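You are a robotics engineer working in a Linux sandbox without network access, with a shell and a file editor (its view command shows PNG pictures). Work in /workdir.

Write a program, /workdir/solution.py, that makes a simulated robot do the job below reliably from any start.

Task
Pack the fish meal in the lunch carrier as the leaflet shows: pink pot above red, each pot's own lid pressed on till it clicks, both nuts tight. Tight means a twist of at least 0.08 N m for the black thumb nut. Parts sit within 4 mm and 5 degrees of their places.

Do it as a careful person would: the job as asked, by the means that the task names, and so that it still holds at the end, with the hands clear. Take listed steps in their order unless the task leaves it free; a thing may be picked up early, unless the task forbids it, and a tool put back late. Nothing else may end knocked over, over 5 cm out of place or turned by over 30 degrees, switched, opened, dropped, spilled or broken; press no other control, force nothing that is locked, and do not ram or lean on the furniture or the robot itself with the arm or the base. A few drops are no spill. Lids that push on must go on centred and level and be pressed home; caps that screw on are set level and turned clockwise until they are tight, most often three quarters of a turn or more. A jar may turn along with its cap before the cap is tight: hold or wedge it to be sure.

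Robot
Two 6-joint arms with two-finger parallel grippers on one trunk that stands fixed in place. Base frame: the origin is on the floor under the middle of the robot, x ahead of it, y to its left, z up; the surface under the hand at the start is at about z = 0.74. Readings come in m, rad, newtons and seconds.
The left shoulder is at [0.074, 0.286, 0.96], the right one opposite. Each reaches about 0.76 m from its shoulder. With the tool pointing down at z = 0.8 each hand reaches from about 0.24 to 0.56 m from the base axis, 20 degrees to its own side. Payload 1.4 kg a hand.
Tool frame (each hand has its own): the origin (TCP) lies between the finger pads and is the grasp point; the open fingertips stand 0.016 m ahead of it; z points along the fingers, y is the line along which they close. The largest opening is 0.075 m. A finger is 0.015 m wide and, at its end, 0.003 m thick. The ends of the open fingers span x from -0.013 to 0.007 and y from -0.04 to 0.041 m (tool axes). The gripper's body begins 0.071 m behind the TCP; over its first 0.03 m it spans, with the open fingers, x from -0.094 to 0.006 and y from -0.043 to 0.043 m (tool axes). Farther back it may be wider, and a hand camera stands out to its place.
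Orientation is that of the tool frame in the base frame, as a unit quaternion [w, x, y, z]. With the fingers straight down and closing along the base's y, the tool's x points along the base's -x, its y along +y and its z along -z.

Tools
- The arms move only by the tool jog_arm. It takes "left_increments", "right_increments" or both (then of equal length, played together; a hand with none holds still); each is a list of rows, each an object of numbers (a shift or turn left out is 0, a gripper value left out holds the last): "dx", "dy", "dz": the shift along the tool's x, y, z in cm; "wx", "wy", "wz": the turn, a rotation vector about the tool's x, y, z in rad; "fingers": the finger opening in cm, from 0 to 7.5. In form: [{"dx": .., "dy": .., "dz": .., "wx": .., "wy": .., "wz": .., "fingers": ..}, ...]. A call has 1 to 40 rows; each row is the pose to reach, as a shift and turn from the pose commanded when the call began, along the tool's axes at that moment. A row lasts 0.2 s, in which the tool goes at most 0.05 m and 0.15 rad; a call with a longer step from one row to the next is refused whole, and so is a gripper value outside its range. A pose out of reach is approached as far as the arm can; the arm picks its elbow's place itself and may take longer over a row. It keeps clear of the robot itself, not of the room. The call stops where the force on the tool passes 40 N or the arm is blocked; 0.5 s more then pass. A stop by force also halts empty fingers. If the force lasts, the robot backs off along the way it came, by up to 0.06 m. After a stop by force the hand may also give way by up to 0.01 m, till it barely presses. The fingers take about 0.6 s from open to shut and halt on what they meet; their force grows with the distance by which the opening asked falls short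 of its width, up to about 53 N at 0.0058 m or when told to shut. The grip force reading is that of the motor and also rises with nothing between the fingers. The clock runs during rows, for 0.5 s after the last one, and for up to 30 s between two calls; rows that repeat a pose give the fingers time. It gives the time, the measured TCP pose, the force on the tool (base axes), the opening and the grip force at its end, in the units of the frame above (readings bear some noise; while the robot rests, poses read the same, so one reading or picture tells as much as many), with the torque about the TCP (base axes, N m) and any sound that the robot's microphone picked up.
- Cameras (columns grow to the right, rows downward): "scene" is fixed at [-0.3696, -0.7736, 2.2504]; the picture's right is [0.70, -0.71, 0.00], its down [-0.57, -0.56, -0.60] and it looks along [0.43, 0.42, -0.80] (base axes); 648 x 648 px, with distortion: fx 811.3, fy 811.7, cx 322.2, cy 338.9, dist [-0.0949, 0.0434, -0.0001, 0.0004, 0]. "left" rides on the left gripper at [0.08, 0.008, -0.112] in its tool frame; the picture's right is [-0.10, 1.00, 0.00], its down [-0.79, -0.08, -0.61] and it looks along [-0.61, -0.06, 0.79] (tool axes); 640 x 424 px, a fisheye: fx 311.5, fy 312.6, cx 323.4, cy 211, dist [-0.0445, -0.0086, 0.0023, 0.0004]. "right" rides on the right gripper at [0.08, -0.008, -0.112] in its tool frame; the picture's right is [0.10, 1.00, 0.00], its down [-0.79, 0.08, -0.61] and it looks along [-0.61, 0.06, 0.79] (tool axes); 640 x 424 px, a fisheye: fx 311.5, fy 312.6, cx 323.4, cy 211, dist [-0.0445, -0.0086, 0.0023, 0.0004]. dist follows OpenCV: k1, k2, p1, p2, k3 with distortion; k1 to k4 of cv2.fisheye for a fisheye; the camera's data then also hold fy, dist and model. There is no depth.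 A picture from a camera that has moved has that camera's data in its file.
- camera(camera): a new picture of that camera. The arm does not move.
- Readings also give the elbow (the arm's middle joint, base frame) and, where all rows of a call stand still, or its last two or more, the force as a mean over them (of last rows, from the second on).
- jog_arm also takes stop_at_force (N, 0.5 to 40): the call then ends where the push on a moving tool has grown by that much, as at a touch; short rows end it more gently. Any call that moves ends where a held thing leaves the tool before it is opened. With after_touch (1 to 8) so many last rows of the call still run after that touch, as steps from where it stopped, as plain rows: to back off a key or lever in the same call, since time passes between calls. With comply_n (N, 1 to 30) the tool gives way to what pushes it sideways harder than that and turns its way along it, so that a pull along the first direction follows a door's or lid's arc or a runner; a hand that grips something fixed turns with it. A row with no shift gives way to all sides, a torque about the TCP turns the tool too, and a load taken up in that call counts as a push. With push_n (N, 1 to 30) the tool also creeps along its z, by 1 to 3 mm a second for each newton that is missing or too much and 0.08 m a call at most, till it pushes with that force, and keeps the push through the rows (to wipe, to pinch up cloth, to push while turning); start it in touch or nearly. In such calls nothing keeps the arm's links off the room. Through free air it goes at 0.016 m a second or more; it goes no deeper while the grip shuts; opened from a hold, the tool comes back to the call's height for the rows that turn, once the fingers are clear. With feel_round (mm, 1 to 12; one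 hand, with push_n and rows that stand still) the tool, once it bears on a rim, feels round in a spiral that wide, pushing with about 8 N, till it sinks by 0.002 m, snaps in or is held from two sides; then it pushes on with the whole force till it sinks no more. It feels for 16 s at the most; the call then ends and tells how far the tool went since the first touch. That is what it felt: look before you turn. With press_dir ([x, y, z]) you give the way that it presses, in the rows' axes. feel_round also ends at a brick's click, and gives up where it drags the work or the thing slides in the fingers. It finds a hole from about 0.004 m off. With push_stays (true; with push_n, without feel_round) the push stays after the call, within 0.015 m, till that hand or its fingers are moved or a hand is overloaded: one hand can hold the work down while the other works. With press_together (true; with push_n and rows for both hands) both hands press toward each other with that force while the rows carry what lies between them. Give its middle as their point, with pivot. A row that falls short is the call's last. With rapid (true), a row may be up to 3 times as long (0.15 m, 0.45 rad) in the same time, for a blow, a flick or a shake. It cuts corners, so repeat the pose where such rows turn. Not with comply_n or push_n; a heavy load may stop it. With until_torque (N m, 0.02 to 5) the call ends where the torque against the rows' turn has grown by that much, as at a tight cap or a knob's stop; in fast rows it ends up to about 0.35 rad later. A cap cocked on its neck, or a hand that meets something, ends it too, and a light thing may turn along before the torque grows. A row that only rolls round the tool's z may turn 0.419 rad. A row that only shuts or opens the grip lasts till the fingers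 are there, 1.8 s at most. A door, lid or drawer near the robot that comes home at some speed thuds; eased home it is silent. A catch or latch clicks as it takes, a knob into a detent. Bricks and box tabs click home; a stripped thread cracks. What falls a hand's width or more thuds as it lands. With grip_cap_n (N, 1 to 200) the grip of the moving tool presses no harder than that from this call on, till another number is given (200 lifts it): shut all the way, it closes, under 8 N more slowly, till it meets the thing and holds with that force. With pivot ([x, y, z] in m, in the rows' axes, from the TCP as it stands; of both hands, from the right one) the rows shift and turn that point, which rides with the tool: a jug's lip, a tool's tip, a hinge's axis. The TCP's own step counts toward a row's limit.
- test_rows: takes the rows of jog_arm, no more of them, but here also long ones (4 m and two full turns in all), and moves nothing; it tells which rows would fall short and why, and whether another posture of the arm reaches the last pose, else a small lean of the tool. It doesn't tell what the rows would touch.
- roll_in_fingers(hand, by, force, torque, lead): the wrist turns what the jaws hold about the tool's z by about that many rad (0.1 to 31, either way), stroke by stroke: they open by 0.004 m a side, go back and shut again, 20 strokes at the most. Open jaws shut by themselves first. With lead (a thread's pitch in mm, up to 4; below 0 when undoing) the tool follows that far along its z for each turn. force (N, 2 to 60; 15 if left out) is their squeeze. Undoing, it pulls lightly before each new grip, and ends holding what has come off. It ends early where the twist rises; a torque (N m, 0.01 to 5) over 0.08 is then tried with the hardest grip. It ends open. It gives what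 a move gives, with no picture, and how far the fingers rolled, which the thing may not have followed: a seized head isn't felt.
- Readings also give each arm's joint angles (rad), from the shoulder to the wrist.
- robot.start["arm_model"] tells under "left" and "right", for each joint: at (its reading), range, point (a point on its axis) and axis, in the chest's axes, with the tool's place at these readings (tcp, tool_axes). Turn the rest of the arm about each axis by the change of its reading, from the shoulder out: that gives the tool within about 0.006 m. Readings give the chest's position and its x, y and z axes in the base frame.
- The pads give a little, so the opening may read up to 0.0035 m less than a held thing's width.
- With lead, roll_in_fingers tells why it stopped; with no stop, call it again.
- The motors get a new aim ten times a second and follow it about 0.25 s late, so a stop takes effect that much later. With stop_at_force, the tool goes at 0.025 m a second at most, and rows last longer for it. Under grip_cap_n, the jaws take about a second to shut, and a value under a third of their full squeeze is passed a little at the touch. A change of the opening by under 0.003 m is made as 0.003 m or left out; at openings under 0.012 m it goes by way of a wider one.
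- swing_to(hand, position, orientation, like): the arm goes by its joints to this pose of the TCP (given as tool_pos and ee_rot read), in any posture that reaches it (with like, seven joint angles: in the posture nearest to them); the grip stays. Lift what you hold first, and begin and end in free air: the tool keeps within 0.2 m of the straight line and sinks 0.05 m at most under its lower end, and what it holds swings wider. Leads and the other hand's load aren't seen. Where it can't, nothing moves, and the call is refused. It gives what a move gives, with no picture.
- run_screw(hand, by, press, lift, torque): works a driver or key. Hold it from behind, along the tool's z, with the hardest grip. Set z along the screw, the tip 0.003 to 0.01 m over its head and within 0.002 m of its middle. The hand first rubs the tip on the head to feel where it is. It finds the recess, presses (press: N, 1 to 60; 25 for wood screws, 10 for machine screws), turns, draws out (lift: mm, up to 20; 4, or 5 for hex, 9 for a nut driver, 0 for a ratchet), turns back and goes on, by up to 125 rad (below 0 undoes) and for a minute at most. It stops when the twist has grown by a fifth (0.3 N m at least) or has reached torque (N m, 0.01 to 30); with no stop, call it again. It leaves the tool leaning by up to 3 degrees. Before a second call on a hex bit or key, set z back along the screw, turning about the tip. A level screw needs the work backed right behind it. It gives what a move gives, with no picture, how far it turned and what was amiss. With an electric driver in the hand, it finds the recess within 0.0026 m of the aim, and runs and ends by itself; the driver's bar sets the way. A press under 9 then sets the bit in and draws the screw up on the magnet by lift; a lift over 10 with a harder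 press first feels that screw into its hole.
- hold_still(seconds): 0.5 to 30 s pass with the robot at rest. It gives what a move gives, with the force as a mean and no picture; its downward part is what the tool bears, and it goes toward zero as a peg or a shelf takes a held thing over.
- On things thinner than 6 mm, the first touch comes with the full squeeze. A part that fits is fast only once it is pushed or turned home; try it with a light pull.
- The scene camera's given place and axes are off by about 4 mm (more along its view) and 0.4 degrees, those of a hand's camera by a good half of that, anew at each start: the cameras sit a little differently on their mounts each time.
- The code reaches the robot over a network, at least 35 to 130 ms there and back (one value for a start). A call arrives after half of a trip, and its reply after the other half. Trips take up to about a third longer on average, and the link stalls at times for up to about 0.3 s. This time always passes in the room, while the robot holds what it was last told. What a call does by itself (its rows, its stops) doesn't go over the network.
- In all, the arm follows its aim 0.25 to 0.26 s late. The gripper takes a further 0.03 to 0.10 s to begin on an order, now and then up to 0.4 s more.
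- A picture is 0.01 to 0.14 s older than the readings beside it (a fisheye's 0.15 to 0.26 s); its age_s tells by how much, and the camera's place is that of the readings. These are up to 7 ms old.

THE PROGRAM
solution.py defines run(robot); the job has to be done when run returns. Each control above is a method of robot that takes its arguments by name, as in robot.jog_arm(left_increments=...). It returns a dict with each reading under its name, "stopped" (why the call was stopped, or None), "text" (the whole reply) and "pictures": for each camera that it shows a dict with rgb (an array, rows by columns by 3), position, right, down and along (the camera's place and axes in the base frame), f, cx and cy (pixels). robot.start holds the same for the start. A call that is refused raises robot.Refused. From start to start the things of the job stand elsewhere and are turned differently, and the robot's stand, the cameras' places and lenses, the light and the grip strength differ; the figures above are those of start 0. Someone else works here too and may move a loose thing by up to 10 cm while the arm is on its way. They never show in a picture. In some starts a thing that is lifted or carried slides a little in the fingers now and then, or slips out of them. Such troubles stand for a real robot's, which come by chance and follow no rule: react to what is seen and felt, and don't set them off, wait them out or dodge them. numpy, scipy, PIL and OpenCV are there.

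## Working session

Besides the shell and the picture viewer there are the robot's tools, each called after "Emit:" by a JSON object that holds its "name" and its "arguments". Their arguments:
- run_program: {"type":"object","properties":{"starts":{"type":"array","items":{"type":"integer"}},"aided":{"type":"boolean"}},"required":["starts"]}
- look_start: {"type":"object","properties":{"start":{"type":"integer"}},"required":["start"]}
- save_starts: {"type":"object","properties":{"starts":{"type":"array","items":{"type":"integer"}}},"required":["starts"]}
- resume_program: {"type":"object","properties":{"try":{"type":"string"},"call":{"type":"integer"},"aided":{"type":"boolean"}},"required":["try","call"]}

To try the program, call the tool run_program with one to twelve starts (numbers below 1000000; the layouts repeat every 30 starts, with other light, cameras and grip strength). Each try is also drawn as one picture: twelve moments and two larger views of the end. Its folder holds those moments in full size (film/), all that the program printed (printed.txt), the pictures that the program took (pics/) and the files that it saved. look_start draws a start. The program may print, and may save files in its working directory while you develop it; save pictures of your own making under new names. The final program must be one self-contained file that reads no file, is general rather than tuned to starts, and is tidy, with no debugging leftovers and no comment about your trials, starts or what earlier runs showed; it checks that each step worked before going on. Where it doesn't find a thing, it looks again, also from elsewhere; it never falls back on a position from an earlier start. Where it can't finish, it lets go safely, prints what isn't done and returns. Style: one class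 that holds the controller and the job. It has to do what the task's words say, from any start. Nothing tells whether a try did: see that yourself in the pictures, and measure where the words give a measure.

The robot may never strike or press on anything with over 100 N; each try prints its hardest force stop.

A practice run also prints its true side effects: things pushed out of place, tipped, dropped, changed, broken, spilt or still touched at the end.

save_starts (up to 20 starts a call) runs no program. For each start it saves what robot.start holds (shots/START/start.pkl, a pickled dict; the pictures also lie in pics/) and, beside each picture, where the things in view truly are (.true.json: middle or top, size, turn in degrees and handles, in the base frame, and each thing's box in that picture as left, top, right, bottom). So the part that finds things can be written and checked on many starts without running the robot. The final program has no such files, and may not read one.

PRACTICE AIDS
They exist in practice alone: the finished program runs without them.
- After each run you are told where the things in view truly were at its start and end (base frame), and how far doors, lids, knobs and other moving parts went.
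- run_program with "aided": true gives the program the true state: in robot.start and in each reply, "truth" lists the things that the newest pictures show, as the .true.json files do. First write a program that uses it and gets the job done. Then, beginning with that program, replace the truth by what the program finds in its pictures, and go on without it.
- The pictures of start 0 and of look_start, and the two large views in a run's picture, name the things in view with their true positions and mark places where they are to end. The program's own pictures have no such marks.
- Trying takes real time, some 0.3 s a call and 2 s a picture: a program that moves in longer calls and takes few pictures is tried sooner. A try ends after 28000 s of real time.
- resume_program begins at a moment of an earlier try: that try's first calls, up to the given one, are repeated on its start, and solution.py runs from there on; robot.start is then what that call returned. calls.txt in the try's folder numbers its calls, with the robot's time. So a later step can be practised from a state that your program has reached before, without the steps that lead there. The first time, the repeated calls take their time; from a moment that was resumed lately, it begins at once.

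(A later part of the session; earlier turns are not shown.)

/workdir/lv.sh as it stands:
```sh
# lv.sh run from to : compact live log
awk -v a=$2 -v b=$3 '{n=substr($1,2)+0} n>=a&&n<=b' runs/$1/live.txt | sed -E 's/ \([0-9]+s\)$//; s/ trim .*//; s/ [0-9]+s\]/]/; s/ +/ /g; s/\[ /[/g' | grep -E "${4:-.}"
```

Emit:
{"name": "run_program", "arguments": {"starts": [4,5,6,7,8,10,11,13,32,39], "aided": true}}

```text
start 4: the program ran to its end; ended at 2172 s after 1870 calls; force stops 0; side effects: none; picture: runs/022_start4/film.png
truly, at the start (base frame, m): carrier frame middle [0.537, 0.021, 0.833], turned 60.0 degrees; rice tier middle [0.561, 0.398, 0.769], turned -41.0 degrees; cup tier middle [0.571, 0.256, 0.769], turned -41.0 degrees; cup tier middle [0.402, 0.387, 0.769], turned -41.0 degrees; red dip pot middle [0.601, -0.362, 0.76], turned -90.0 degrees; yellow dip pot middle [0.612, -0.219, 0.76], turned -41.0 degrees; pink dip pot middle [0.624, -0.435, 0.76], turned 146.0 degrees; green dip pot middle [0.556, -0.295, 0.76], turned -90.0 degrees; round carrier cover middle [0.412, 0.245, 0.754], turned -86.0 degrees; carrier handle middle [0.371, -0.288, 0.765], turned -90.0 degrees; red dip lid middle [0.461, -0.295, 0.749], turned -90.0 degrees; yellow dip lid middle [0.461, -0.428, 0.749], turned -90.0 degrees; pink dip lid middle [0.506, -0.229, 0.749], turned -90.0 degrees; green dip lid middle [0.506, -0.362, 0.749], turned -90.0 degrees; black thumb nut middle [0.403, -0.428, 0.751], turned -90.0 degrees; black thumb nut middle [0.338, -0.403, 0.751], turned 76.0 degrees
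truly, at the end (base frame, m): carrier frame middle [0.338, -0.014, 0.833], turned 127.0 degrees; rice tier middle [0.339, -0.014, 0.773], turned -52.0 degrees; cup tier middle [0.339, -0.013, 0.865], turned -53.0 degrees; cup tier middle [0.339, -0.013, 0.819], turned -53.0 degrees; round carrier cover middle [0.34, -0.013, 0.896], turned -164.0 degrees; carrier handle middle [0.339, -0.015, 0.928], turned -53.0 degrees; black thumb nut middle [0.382, -0.071, 0.919], turned -95.0 degrees; black thumb nut middle [0.295, 0.044, 0.919], turned 149.0 degrees; left lunch tray middle [0.486, 0.321, 0.745], turned -86.0 degrees; right lunch tray middle [0.486, -0.329, 0.745], turned -90.0 degrees
[997 984s] Trying again: stopped in row 4 (left hand): the held thing left the tool; the commanded pose is now the measured one
[1870 2172s] The lunch carrier is packed.
[1870 2172s] real 4372 cpu 196 mem 298

start 5: the program ran to its end; ended at 2111 s after 1779 calls; force stops 0; side effects: none; picture: runs/022_start5/film.png
truly, at the start (base frame, m): carrier frame middle [0.418, -0.028, 0.833], turned 169.0 degrees; rice tier middle [0.472, 0.401, 0.769], turned -45.0 degrees; cup tier middle [0.472, 0.259, 0.769], turned -45.0 degrees; cup tier middle [0.312, 0.401, 0.769], turned -45.0 degrees; red dip pot middle [0.518, -0.32, 0.76], turned -92.0 degrees; yellow dip pot middle [0.493, -0.194, 0.76], turned -88.0 degrees; pink dip pot middle [0.456, -0.395, 0.76], turned -88.0 degrees; green dip pot middle [0.451, -0.262, 0.76], turned -88.0 degrees; round carrier cover middle [0.312, 0.259, 0.754], turned -90.0 degrees; carrier handle middle [0.266, -0.262, 0.765], turned -88.0 degrees; red dip lid middle [0.356, -0.265, 0.749], turned -88.0 degrees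; yellow dip lid middle [0.361, -0.398, 0.749], turned -88.0 degrees; pink dip lid middle [0.398, -0.197, 0.749], turned -88.0 degrees; green dip lid middle [0.403, -0.33, 0.749], turned -88.0 degrees; black thumb nut middle [0.225, -0.285, 0.752], turned 103.0 degrees; black thumb nut middle [0.225, -0.356, 0.752], turned -70.0 degrees
truly, at the end (base frame, m): carrier frame middle [0.354, 0.003, 0.833], turned 131.0 degrees; rice tier middle [0.355, 0.003, 0.773], turned -49.0 degrees; cup tier middle [0.355, 0.003, 0.865], turned -49.0 degrees; cup tier middle [0.354, 0.004, 0.819], turned -49.0 degrees; round carrier cover middle [0.355, 0.004, 0.896], turned -110.0 degrees; carrier handle middle [0.354, 0.003, 0.928], turned -49.0 degrees; black thumb nut middle [0.307, 0.057, 0.919], turned -104.0 degrees; black thumb nut middle [0.259, -0.355, 0.753], turned -77.0 degrees; left lunch tray middle [0.392, 0.33, 0.745], turned -90.0 degrees; right lunch tray middle [0.427, -0.252, 0.745], turned -73.0 degrees; lunch carrier leaflet middle [0.675, 0.033, 0.873], turned -89.0 degrees
[541 541s] Trying again: the cup tier is not where it was
[1141 1095s] Trying again: the black nut is not in the fingers as it should be
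[1159 1109s] While freeing the right hand: the black nut is not where it was
[1229 1195s] Trying again: the black nut is not where it was
[1635 1856s] Trying again: the black nut is not where it was
[1683 1941s] Trying again: the black nut is not where it was
[1731 2026s] Trying again: the black nut is not where it was
[1779 2111s] Trying again: the black nut is not where it was
[1779 2111s] HALT
[1779 2111s] real 3831 cpu 197 mem 300

start 6: the program ran to its end; ended at 2369 s after 2096 calls; force stops 0; side effects: none; picture: runs/022_start6/film.png
truly, at the start (base frame, m): carrier frame middle [0.569, -0.033, 0.833], turned 28.0 degrees; rice tier middle [0.613, 0.352, 0.769], turned -43.0 degrees; cup tier middle [0.617, 0.211, 0.769], turned -43.0 degrees; cup tier middle [0.453, 0.348, 0.769], turned -43.0 degrees; red dip pot middle [0.684, -0.375, 0.76], turned 104.0 degrees; yellow dip pot middle [0.657, -0.22, 0.76], turned -90.0 degrees; pink dip pot middle [0.406, -0.432, 0.76], turned -23.0 degrees; green dip pot middle [0.677, -0.29, 0.76], turned 169.0 degrees; round carrier cover middle [0.457, 0.206, 0.754], turned -88.0 degrees; carrier handle middle [0.427, -0.28, 0.765], turned -90.0 degrees; red dip lid middle [0.517, -0.287, 0.749], turned -90.0 degrees; yellow dip lid middle [0.519, -0.434, 0.749], turned 56.0 degrees; pink dip lid middle [0.562, -0.22, 0.749], turned -90.0 degrees; green dip lid middle [0.562, -0.353, 0.749], turned -90.0 degrees; black thumb nut middle [0.387, -0.281, 0.752], turned -130.0 degrees; black thumb nut middle [0.501, -0.345, 0.751], turned -119.0 degrees
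truly, at the end (base frame, m): carrier frame middle [0.342, -0.002, 0.833], turned 133.0 degrees; rice tier middle [0.344, -0.002, 0.773], turned -47.0 degrees; cup tier middle [0.343, -0.001, 0.865], turned -47.0 degrees; cup tier middle [0.343, -0.001, 0.819], turned -47.0 degrees; round carrier cover middle [0.343, 0.0, 0.896], turned -125.0 degrees; carrier handle middle [0.343, -0.001, 0.928], turned -47.0 degrees; black thumb nut middle [0.293, 0.051, 0.919], turned 156.0 degrees; black thumb nut middle [0.391, -0.054, 0.919], turned -125.0 degrees; left lunch tray middle [0.535, 0.279, 0.745], turned -88.0 degrees; right lunch tray middle [0.542, -0.32, 0.745], turned -90.0 degrees
[585 605s] Trying again: the cup tier is not where it was
[1087 1075s] Trying again: the green lid does not go in
[1398 1366s] Trying again: the black nut does not sit in its place
[2096 2369s] The lunch carrier is packed.
[2096 2369s] real 4603 cpu 239 mem 302

start 7: the program ran to its end; ended at 2104 s after 1868 calls; force stops 0; side effects: none; picture: runs/022_start7/film.png
truly, at the start (base frame, m): carrier frame middle [0.516, -0.067, 0.833], turned -90.0 degrees; rice tier middle [0.556, 0.371, 0.769], turned -48.0 degrees; cup tier middle [0.549, 0.229, 0.769], turned -48.0 degrees; cup tier middle [0.396, 0.378, 0.769], turned -48.0 degrees; red dip pot middle [0.612, -0.321, 0.76], turned 168.0 degrees; yellow dip pot middle [0.733, -0.313, 0.756], turned -139.0 degrees; pink dip pot middle [0.542, -0.431, 0.76], turned -93.0 degrees; green dip pot middle [0.548, -0.299, 0.76], turned -93.0 degrees; round carrier cover middle [0.389, 0.237, 0.754], turned -93.0 degrees; carrier handle middle [0.364, -0.283, 0.765], turned -93.0 degrees; red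 dip lid middle [0.453, -0.294, 0.749], turned -93.0 degrees; yellow dip lid middle [0.447, -0.427, 0.749], turned -93.0 degrees; pink dip lid middle [0.501, -0.23, 0.749], turned -93.0 degrees; green dip lid middle [0.495, -0.363, 0.749], turned -93.0 degrees; black thumb nut middle [0.385, -0.451, 0.751], turned -55.0 degrees; black thumb nut middle [0.603, -0.402, 0.751], turned 32.0 degrees
truly, at the end (base frame, m): carrier frame middle [0.347, -0.002, 0.833], turned -46.0 degrees; rice tier middle [0.348, -0.001, 0.773], turned -46.0 degrees; cup tier middle [0.347, -0.001, 0.865], turned -46.0 degrees; cup tier middle [0.348, -0.001, 0.819], turned -46.0 degrees; round carrier cover middle [0.347, 0.0, 0.896], turned -128.0 degrees; carrier handle middle [0.347, -0.001, 0.928], turned -45.0 degrees; black thumb nut middle [0.297, 0.05, 0.919], turned 49.0 degrees; black thumb nut middle [0.397, -0.053, 0.919], turned 14.0 degrees; left lunch tray middle [0.473, 0.304, 0.745], turned -93.0 degrees; right lunch tray middle [0.477, -0.328, 0.745], turned -93.0 degrees
[386 392s] Trying again: the red pot is not where it was
[1868 2104s] The lunch carrier is packed.
[1868 2104s] real 4105 cpu 201 mem 299

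start 8: the program ran to its end; ended at 1970 s after 1758 calls; force stops 0; side effects: none; picture: runs/022_start8/film.png
truly, at the start (base frame, m): carrier frame middle [0.554, -0.038, 0.833], turned -115.0 degrees; rice tier middle [0.564, 0.346, 0.769], turned -45.0 degrees; cup tier middle [0.564, 0.204, 0.769], turned -45.0 degrees; cup tier middle [0.404, 0.347, 0.769], turned -45.0 degrees; red dip pot middle [0.607, -0.353, 0.76], turned -90.0 degrees; yellow dip pot middle [0.607, -0.22, 0.76], turned -90.0 degrees; pink dip pot middle [0.628, -0.426, 0.76], turned -4.0 degrees; green dip pot middle [0.562, -0.286, 0.76], turned -90.0 degrees; round carrier cover middle [0.404, 0.205, 0.754], turned -90.0 degrees; carrier handle middle [0.377, -0.28, 0.765], turned -90.0 degrees; red dip lid middle [0.467, -0.286, 0.749], turned -90.0 degrees; yellow dip lid middle [0.467, -0.419, 0.749], turned -90.0 degrees; pink dip lid middle [0.512, -0.22, 0.749], turned -90.0 degrees; green dip lid middle [0.512, -0.353, 0.749], turned -90.0 degrees; black thumb nut middle [0.407, -0.435, 0.751], turned 40.0 degrees; black thumb nut middle [0.333, -0.373, 0.752], turned 118.0 degrees
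truly, at the end (base frame, m): carrier frame middle [0.349, -0.004, 0.833], turned -41.0 degrees; rice tier middle [0.35, -0.004, 0.773], turned -41.0 degrees; cup tier middle [0.349, -0.004, 0.865], turned -41.0 degrees; cup tier middle [0.35, -0.004, 0.819], turned -41.0 degrees; round carrier cover middle [0.349, -0.004, 0.896], turned -110.0 degrees; carrier handle middle [0.348, -0.005, 0.928], turned -41.0 degrees; black thumb nut middle [0.403, -0.052, 0.919], turned 105.0 degrees; black thumb nut middle [0.295, 0.043, 0.919], turned 147.0 degrees; left lunch tray middle [0.484, 0.276, 0.745], turned -90.0 degrees; right lunch tray middle [0.492, -0.32, 0.745], turned -90.0 degrees
[1758 1970s] The lunch carrier is packed.
[1758 1970s] real 3983 cpu 191 mem 300

start 10: the program ran to its end; ended at 2617 s after 2570 calls; force stops 0; side effects: none; picture: runs/022_start10/film.png
truly, at the start (base frame, m): carrier frame middle [0.528, 0.072, 0.833], turned -64.0 degrees; rice tier middle [0.566, 0.482, 0.769], turned -50.0 degrees; cup tier middle [0.554, 0.341, 0.769], turned -50.0 degrees; cup tier middle [0.407, 0.496, 0.769], turned -50.0 degrees; red dip pot middle [0.607, -0.253, 0.76], turned -90.0 degrees; yellow dip pot middle [0.627, -0.103, 0.76], turned 18.0 degrees; pink dip pot middle [0.562, -0.319, 0.76], turned -90.0 degrees; green dip pot middle [0.562, -0.186, 0.76], turned -90.0 degrees; round carrier cover middle [0.395, 0.354, 0.754], turned -95.0 degrees; carrier handle middle [0.356, -0.219, 0.765], turned -87.0 degrees; red dip lid middle [0.433, -0.205, 0.749], turned 159.0 degrees; yellow dip lid middle [0.467, -0.319, 0.749], turned -90.0 degrees; pink dip lid middle [0.512, -0.12, 0.749], turned -90.0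 degrees; green dip lid middle [0.512, -0.253, 0.749], turned -90.0 degrees; black thumb nut middle [0.626, -0.192, 0.751], turned 1.0 degrees; black thumb nut middle [0.346, -0.349, 0.751], turned -68.0 degrees
truly, at the end (base frame, m): carrier frame middle [0.342, 0.021, 0.833], turned -53.0 degrees; rice tier middle [0.343, 0.021, 0.773], turned -53.0 degrees; cup tier middle [0.343, 0.021, 0.865], turned -53.0 degrees; cup tier middle [0.343, 0.021, 0.819], turned -53.0 degrees; round carrier cover middle [0.343, 0.021, 0.896], turned -158.0 degrees; carrier handle middle [0.342, 0.021, 0.928], turned -54.0 degrees; black thumb nut middle [0.386, -0.037, 0.919], turned 86.0 degrees; black thumb nut middle [0.299, 0.078, 0.919], turned 73.0 degrees; left lunch tray middle [0.48, 0.418, 0.745], turned -95.0 degrees; right lunch tray middle [0.487, -0.219, 0.745], turned -91.0 degrees
[576 549s] Trying again: the yellow lid is not where it was
[1216 1136s] Trying again: the black nut is not in the fingers as it should be
[1742 1757s] Trying again: the black nut does not go in
[1961 1928s] Trying again: the black nut does not go in
[2193 2107s] Trying again: the black nut does not go in
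[2570 2617s] The lunch carrier is packed.
[2570 2617s] real 5073 cpu 296 mem 300

start 11: the program ran to its end; ended at 2108 s after 1891 calls; force stops 0; side effects: none; picture: runs/022_start11/film.png
truly, at the start (base frame, m): carrier frame middle [0.518, -0.113, 0.833], turned -81.0 degrees; rice tier middle [0.508, 0.237, 0.769], turned -48.0 degrees; cup tier middle [0.501, 0.095, 0.769], turned -48.0 degrees; cup tier middle [0.348, 0.245, 0.769], turned -48.0 degrees; red dip pot middle [0.541, -0.415, 0.76], turned -89.0 degrees; yellow dip pot middle [0.663, -0.423, 0.756], turned 103.0 degrees; pink dip pot middle [0.497, -0.482, 0.76], turned -89.0 degrees; green dip pot middle [0.494, -0.349, 0.76], turned -89.0 degrees; round carrier cover middle [0.341, 0.103, 0.754], turned -93.0 degrees; carrier handle middle [0.309, -0.347, 0.765], turned -89.0 degrees; red dip lid middle [0.399, -0.352, 0.749], turned -89.0 degrees; yellow dip lid middle [0.37, -0.47, 0.749], turned 102.0 degrees; pink dip lid middle [0.442, -0.284, 0.749], turned -89.0 degrees; green dip lid middle [0.446, -0.417, 0.749], turned -89.0 degrees; black thumb nut middle [0.274, -0.482, 0.751], turned -165.0 degrees; black thumb nut middle [0.552, -0.465, 0.751], turned 89.0 degrees
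truly, at the end (base frame, m): carrier frame middle [0.325, -0.064, 0.833], turned -57.0 degrees; rice tier middle [0.326, -0.065, 0.773], turned -57.0 degrees; cup tier middle [0.326, -0.064, 0.865], turned -57.0 degrees; cup tier middle [0.326, -0.064, 0.819], turned -57.0 degrees; round carrier cover middle [0.325, -0.064, 0.896], turned -111.0 degrees; carrier handle middle [0.324, -0.063, 0.928], turned -57.0 degrees; black thumb nut middle [0.285, -0.004, 0.919], turned 4.0 degrees; black thumb nut middle [0.365, -0.124, 0.919], turned 83.0 degrees; right lunch tray middle [0.425, -0.385, 0.745], turned -89.0 degrees; left lunch tray middle [0.425, 0.17, 0.745], turned -93.0 degrees
[366 382s] Trying again: a pose on the way is out of reach
[1891 2108s] The lunch carrier is packed.
[1891 2108s] real 4143 cpu 199 mem 302

start 13: the program ran to its end; ended at 1615 s after 1346 calls; force stops 0; side effects: none; picture: runs/022_start13/film.png
truly, at the start (base frame, m): carrier frame middle [0.455, 0.046, 0.833], turned 84.0 degrees; rice tier middle [0.464, 0.453, 0.769], turned -45.0 degrees; cup tier middle [0.464, 0.311, 0.769], turned -45.0 degrees; cup tier middle [0.304, 0.453, 0.769], turned -45.0 degrees; red dip pot middle [0.507, -0.253, 0.76], turned -90.0 degrees; yellow dip pot middle [0.598, -0.191, 0.756], turned -3.0 degrees; pink dip pot middle [0.465, -0.336, 0.76], turned -61.0 degrees; green dip pot middle [0.462, -0.186, 0.76], turned -90.0 degrees; round carrier cover middle [0.304, 0.311, 0.754], turned -90.0 degrees; carrier handle middle [0.277, -0.18, 0.765], turned -90.0 degrees; red dip lid middle [0.337, -0.234, 0.749], turned -80.0 degrees; yellow dip lid middle [0.367, -0.319, 0.749], turned -90.0 degrees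; pink dip lid middle [0.412, -0.12, 0.749], turned -90.0 degrees; green dip lid middle [0.412, -0.253, 0.749], turned -90.0 degrees; black thumb nut middle [0.309, -0.32, 0.751], turned -90.0 degrees; black thumb nut middle [0.243, -0.351, 0.752], turned 133.0 degrees
truly, at the end (base frame, m): carrier frame middle [0.342, 0.012, 0.833], turned 134.0 degrees; rice tier middle [0.343, 0.013, 0.773], turned -46.0 degrees; cup tier middle [0.343, 0.012, 0.865], turned -46.0 degrees; cup tier middle [0.343, 0.013, 0.819], turned -46.0 degrees; round carrier cover middle [0.343, 0.013, 0.896], turned -166.0 degrees; carrier handle middle [0.421, -0.125, 0.755], turned -46.0 degrees; black thumb nut middle [0.309, -0.32, 0.751], turned -90.0 degrees; black thumb nut middle [0.243, -0.351, 0.752], turned 133.0 degrees; left lunch tray middle [0.384, 0.382, 0.745], turned -90.0 degrees; right lunch tray middle [0.392, -0.22, 0.745], turned -90.0 degrees; lunch carrier leaflet middle [0.67, 0.08, 0.873], turned -90.0 degrees
[1058 1062s] Trying again: stopped in row 11 (right hand): the held thing left the tool; the commanded pose is now the measured one
[1106 1152s] Trying again: the handle is not where it was
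[1154 1245s] Trying again: the handle is not where it was
[1202 1338s] Trying again: the handle is not where it was
[1250 1430s] Trying again: the handle is not where it was
[1298 1523s] Trying again: the handle is not where it was
[1346 1615s] Trying again: the handle is not where it was
[1346 1615s] HALT
[1346 1615s] real 2845 cpu 170 mem 301

start 32: the program ran to its end; ended at 852 s after 739 calls; force stops 0; side effects: none; picture: runs/022_start32/film.png
truly, at the start (base frame, m): carrier frame middle [0.548, -0.025, 0.833], turned 88.0 degrees; rice tier middle [0.558, 0.376, 0.769], turned -46.0 degrees; cup tier middle [0.555, 0.234, 0.769], turned -46.0 degrees; cup tier middle [0.398, 0.379, 0.769], turned -46.0 degrees; red dip pot middle [0.607, -0.303, 0.76], turned -90.0 degrees; yellow dip pot middle [0.76, -0.256, 0.756], turned -172.0 degrees; pink dip pot middle [0.562, -0.369, 0.76], turned -90.0 degrees; green dip pot middle [0.609, -0.238, 0.76], turned -5.0 degrees; round carrier cover middle [0.395, 0.237, 0.754], turned -91.0 degrees; carrier handle middle [0.377, -0.23, 0.765], turned -90.0 degrees; red dip lid middle [0.467, -0.236, 0.749], turned -90.0 degrees; yellow dip lid middle [0.48, -0.383, 0.749], turned -134.0 degrees; pink dip lid middle [0.512, -0.17, 0.749], turned -90.0 degrees; green dip lid middle [0.512, -0.303, 0.749], turned -90.0 degrees; black thumb nut middle [0.633, -0.399, 0.751], turned 118.0 degrees; black thumb nut middle [0.539, -0.224, 0.751], turned 174.0 degrees
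truly, at the end (base frame, m): carrier frame middle [0.335, -0.002, 0.833], turned 133.0 degrees; rice tier middle [0.335, -0.002, 0.773], turned -47.0 degrees; cup tier middle [0.555, 0.234, 0.769], turned -46.0 degrees; cup tier middle [0.336, -0.001, 0.819], turned -47.0 degrees; red dip pot middle [0.316, -0.021, 0.814], turned -50.0 degrees; yellow dip pot middle [0.358, 0.018, 0.814], turned -129.0 degrees; pink dip pot middle [0.562, -0.369, 0.76], turned -90.0 degrees; green dip pot middle [0.466, -0.491, 0.756], turned 5.0 degrees; round carrier cover middle [0.395, 0.237, 0.754], turned -91.0 degrees; carrier handle middle [0.377, -0.23, 0.765], turned -90.0 degrees; red dip lid middle [0.316, -0.021, 0.828], turned -57.0 degrees; yellow dip lid middle [0.48, -0.383, 0.749], turned -134.0 degrees; pink dip lid middle [0.511, -0.17, 0.749], turned -90.0 degrees; green dip lid middle [0.512, -0.303, 0.749], turned -90.0 degrees; black thumb nut middle [0.633, -0.398, 0.751], turned 119.0 degrees; black thumb nut middle [0.539, -0.224, 0.751], turned 175.0 degrees
[305 331s] Trying again: the fingers don't get down round the green pot
[350 375s] Trying again: the red pot is not where it was
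[639 661s] Trying again: the yellow lid is not where it was
[664 709s] Trying again: the yellow lid is not where it was
[689 757s] Trying again: the yellow lid is not where it was
[714 804s] Trying again: the yellow lid is not where it was
[739 852s] Trying again: the yellow lid is not where it was
[739 852s] HALT
[739 852s] real 1525 cpu 82 mem 302

start 39: the program ran to its end; ended at 1331 s after 1339 calls; force stops 0; side effects: none; picture: runs/022_start39/film.png
truly, at the start (base frame, m): carrier frame middle [0.482, 0.088, 0.833], turned 94.0 degrees; rice tier middle [0.463, 0.453, 0.769], turned -44.0 degrees; cup tier middle [0.467, 0.311, 0.769], turned -44.0 degrees; cup tier middle [0.303, 0.449, 0.769], turned -44.0 degrees; red dip pot middle [0.53, -0.249, 0.76], turned -162.0 degrees; yellow dip pot middle [0.507, -0.07, 0.76], turned -90.0 degrees; pink dip pot middle [0.462, -0.269, 0.76], turned -90.0 degrees; green dip pot middle [0.462, -0.136, 0.76], turned -90.0 degrees; round carrier cover middle [0.307, 0.307, 0.754], turned -89.0 degrees; carrier handle middle [0.277, -0.13, 0.765], turned -90.0 degrees; red dip lid middle [0.367, -0.136, 0.749], turned -90.0 degrees; yellow dip lid middle [0.299, -0.272, 0.749], turned 88.0 degrees; pink dip lid middle [0.412, -0.07, 0.749], turned -90.0 degrees; green dip lid middle [0.412, -0.203, 0.749], turned -90.0 degrees; black thumb nut middle [0.209, -0.152, 0.747], turned 110.0 degrees; black thumb nut middle [0.543, -0.144, 0.751], turned 105.0 degrees
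truly, at the end (base frame, m): carrier frame middle [0.335, 0.062, 0.833], turned 134.0 degrees; rice tier middle [0.336, 0.063, 0.773], turned -46.0 degrees; cup tier middle [0.336, 0.062, 0.865], turned -46.0 degrees; cup tier middle [0.335, 0.063, 0.819], turned -46.0 degrees; round carrier cover middle [0.335, 0.062, 0.896], turned -125.0 degrees; carrier handle middle [0.334, 0.061, 0.928], turned -46.0 degrees; black thumb nut middle [0.209, -0.152, 0.747], turned 110.0 degrees; black thumb nut middle [0.543, -0.144, 0.751], turned 105.0 degrees; right lunch tray middle [0.392, -0.17, 0.745], turned -90.0 degrees; left lunch tray middle [0.385, 0.38, 0.745], turned -89.0 degrees
[1146 1054s] Trying again: the black nut is not where it was
[1209 1107s] Trying again: the black nut is not where it was
[1235 1152s] Trying again: the black nut is not where it was
[1261 1198s] Trying again: the black nut is not where it was
[1287 1243s] Trying again: the black nut is not where it was
[1313 1287s] Trying again: the black nut is not where it was
[1339 1331s] Trying again: the black nut is not where it was
[1339 1331s] HALT
[1339 1331s] real 2783 cpu 173 mem 301
```

View /workdir/runs/022_start8/film.png

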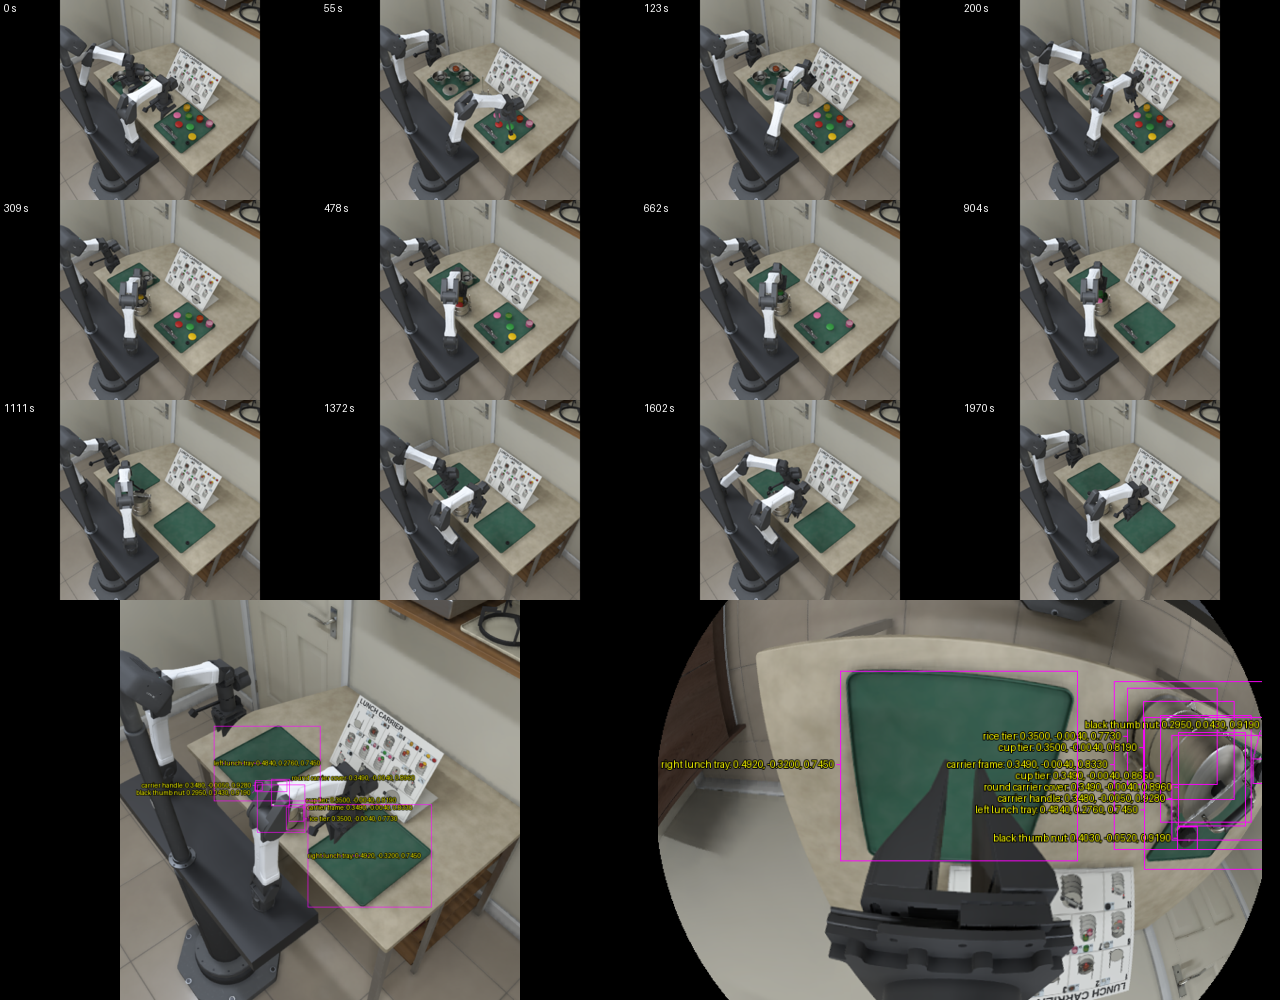

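```bash
cd /workdir; sh lv.sh 022_start5 1120 1235 | cut -c1-200
```

```text
[1120] plan black nut right [213. -287.] FETCH cost 4.3 pitch -9 hd 80 -> 10
[1121] plan black nut right [213. -287.] FETCH cost 4.3 pitch -9 hd 80 -> 10
[1124] look r #266 black nut sup 0.30 moved [-3.4 -1.3 2.7] -0.0 z 748.6 tilt 6.0 || T [-14.4 -3.3 4. ] tilt 7
[1126] home 2 calls [-0.4 -0.6 0.2] [-0.1 0.2 -0.1]
[1127] look r #267 black nut sup 0.26 moved [-0.7 1. -1. ] 0.0 z 747.6 tilt 8.4 || T [-14.8 -2.5 3. ] tilt 7
[1131] steer 4 calls True [-0.3 0.5 0.9] [-0.2 0.1 0. ] F [-0.3 -1.8 0.7]
[1137] home 6 calls [0.3 0. 0.2] [0.3 -0.2 -0.1]
[1138] look r #268 black nut sup 0.17 moved [0.3 -0.6 0.9] 0.0 z 748.5 tilt 8.5 || T [-14.5 -3.1 3.9] tilt 7
[1139] grip 25.5 force 15.9
[1141] look r #269 - sup 0.17 | held 0.17 [0.3 0.7 0.7] [0.1 1.4 0. ] tilt 8.4
[1141] Trying again: the black nut is not in the fingers as it should be
[1144] look r #270 - sup 0.18 | held 0.18 [-0.6 1.3 -0.4] [0.2 -1. 0. ] tilt 1.5
[1146] home 2 calls [-0.8 0.1 -0.5] [0.1 0.2 -0.1]
[1151] steer 5 calls False [0.8 0.1 11.5] [-0.6 -0.1 0.6] F [-4.4 5.3 27.9]
[1158] steer 5 calls True [-0.2 -0.3 0. ] [0. 0. -0.] F [-0.4 0.3 -0.3]
[1159] look r #271 black nut sup 0.22 moved [0.9 0.4 0.4] -0.0 z 748.1 tilt 2.2 || T [-12.9 -2.7 3.6] tilt 7
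[1159] While freeing the right hand: the black nut is not where it was
[1181] * test_rows None ["right hand would fall short: row 17, 18, 19 (row 17: the arm would meet the robot's body; short by 0.005 m and 0.0 rad; another posture of the arm reaches the last pose)"]
[1182] * test_rows None ["right hand would fall short: row 17, 18, 19, 20 (row 17: the arm would meet the robot's body; short by 0.007 m and 0.0 rad; another posture of the arm reaches the last pose)"
[1183] plan black nut right [213. -287.] cost 7.9 pitch -9 hd -70 -> -57
[1184] * test_rows None ["right hand would fall short: row 17, 18, 19 (row 17: the arm would meet the robot's body; short by 0.005 m and 0.0 rad; another posture of the arm reaches the last pose)"]
[1185] * test_rows None ["right hand would fall short: row 17, 18, 19, 20 (row 17: the arm would meet the robot's body; short by 0.007 m and 0.0 rad; another posture of the arm reaches the last pose)"
[1186] plan black nut right [213. -287.] FETCH cost 5.1 pitch -9 hd -70 -> 10
[1187] * test_rows None ["right hand would fall short: row 17, 18, 19 (row 17: the arm would meet the robot's body; short by 0.005 m and 0.0 rad; another posture of the arm reaches the last pose)"]
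[1188] * test_rows None ["right hand would fall short: row 17, 18, 19, 20 (row 17: the arm would meet the robot's body; short by 0.007 m and 0.0 rad; another posture of the arm reaches the last pose)"
[1189] plan black nut right [213. -287.] FETCH cost 5.1 pitch -9 hd -70 -> 10
[1192] look r #280 black nut sup 0.32 moved [-1.7 0.4 -1.2] -0.0 z 743.7 tilt 0.9 || T [-12.5 -2.2 -0.8] tilt 7
[1194] home 2 calls [-0.4 -0.3 0.1] [-0.2 0.1 0.1]
[1195] look r #281 black nut sup 0.33 moved [-0.2 -0.7 -2.1] 0.0 z 741.6 tilt 1.5 || T [-12.6 -2.9 -2.9] tilt 7
[1199] steer 4 calls True [-0.7 0.9 1. ] [0. 0.1 0.1] F [-0.6 0.1 1. ]
[1203] home 4 calls [-0.3 0.2 -0.4] [0. -0.1 0. ]
[1204] look r #282 black nut sup 0.27 moved [0.3 -0. 1.6] -0.0 z 743.2 tilt 2.3 || T [-12.2 -2.9 -1.3] tilt 7
[1205] grip 25.1 force 16.5
[1207] look r #283 - sup 0.27 | held 0.27 [-1.5 -0.6 0.9] [-1.8 -1.2 -0.2] tilt 0.4
[1209] look r #284 - sup 0.42 | held 0.42 [-2.4 -0.3 -1. ] [-0.6 -2.4 -0.1] tilt 3.4
[1210] home 1 calls [1.1 0. 1.6] [0.7 -0.3 -0.5]
[1215] steer 5 calls True [1.4 0.2 6.6] [0.1 -0.4 -0.1] F [0.3 -0.3 2.5]
[1222] steer 5 calls True [-0.7 0.3 -1.4] [-0.1 0.1 0.1] F [-0.2 -0.4 -1.1]
[1223] look r #285 black nut sup 0.45 moved [0.7 2.6 -0.5] -0.0 z 743.5 tilt 2.5 || T [-12.2 -2.4 -0. ] tilt 0
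[1224] plan black nut right [211. -360.] cost 4.9 pitch -15 hd -70 -> 163
[1225] plan black nut right [211. -360.] FETCH cost 2.6 pitch -15 hd -70 -> -10
[1226] plan black nut right [211. -360.] FETCH cost 2.6 pitch -15 hd -70 -> -10
[1229] look r #286 black nut sup 0.04 moved [0.5 -1.3 1.2] -0.0 z 744.9 tilt 5.3 || T [-47. -6.6 -0.6] tilt 90
[1229] Trying again: the black nut is not where it was
```

```bash
cd /workdir; ls; wc -l parts/*.py; ls runs 2>/dev/null | tail -20
```

```text
__pycache__
align.py
ba.py
base.py
build.sh
caltest.py
devrun.py
dv.py
ed.py
exp.py
exp2.py
fitkin.py
fitkin2.py
fitkin3.py
fric.py
geo.py
geo2.py
kin.py
lv.sh
mock.py
mont.py
packer.py
parts
pics
plot.py
pose0.py
rp.py
runs
shots
solution.py
start0
t1.py
t10.py
t11.py
t12.py
t13.py
t14.py
t15.py
t16.py
t17.py
t18.py
t19.py
t2.py
t20.py
t21.py
t22.py
t23.py
t24.py
t25.py
t26.py
t27.py
t28.py
t29.py
t3.py
t30.py
t31.py
t32.py
t33.py
t34.py
t35.py
t36.py
t37.py
t38.py
t4.py
t5.py
t6.py
t7.py
t8.py
t9.py
tmp
vis.py
  164 parts/a_geo.py
  115 parts/b_shapes.py
  246 parts/c_vision.py
  267 parts/d_find.py
  189 parts/e_reach.py
  687 parts/f_job.py
 1668 total
019_start12
019_start3
019_start9
020_start12
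021_start0
021_start1
021_start12
021_start2
021_start3
021_start9
022_start10
022_start11
022_start13
022_start32
022_start39
022_start4
022_start5
022_start6
022_start7
022_start8
```

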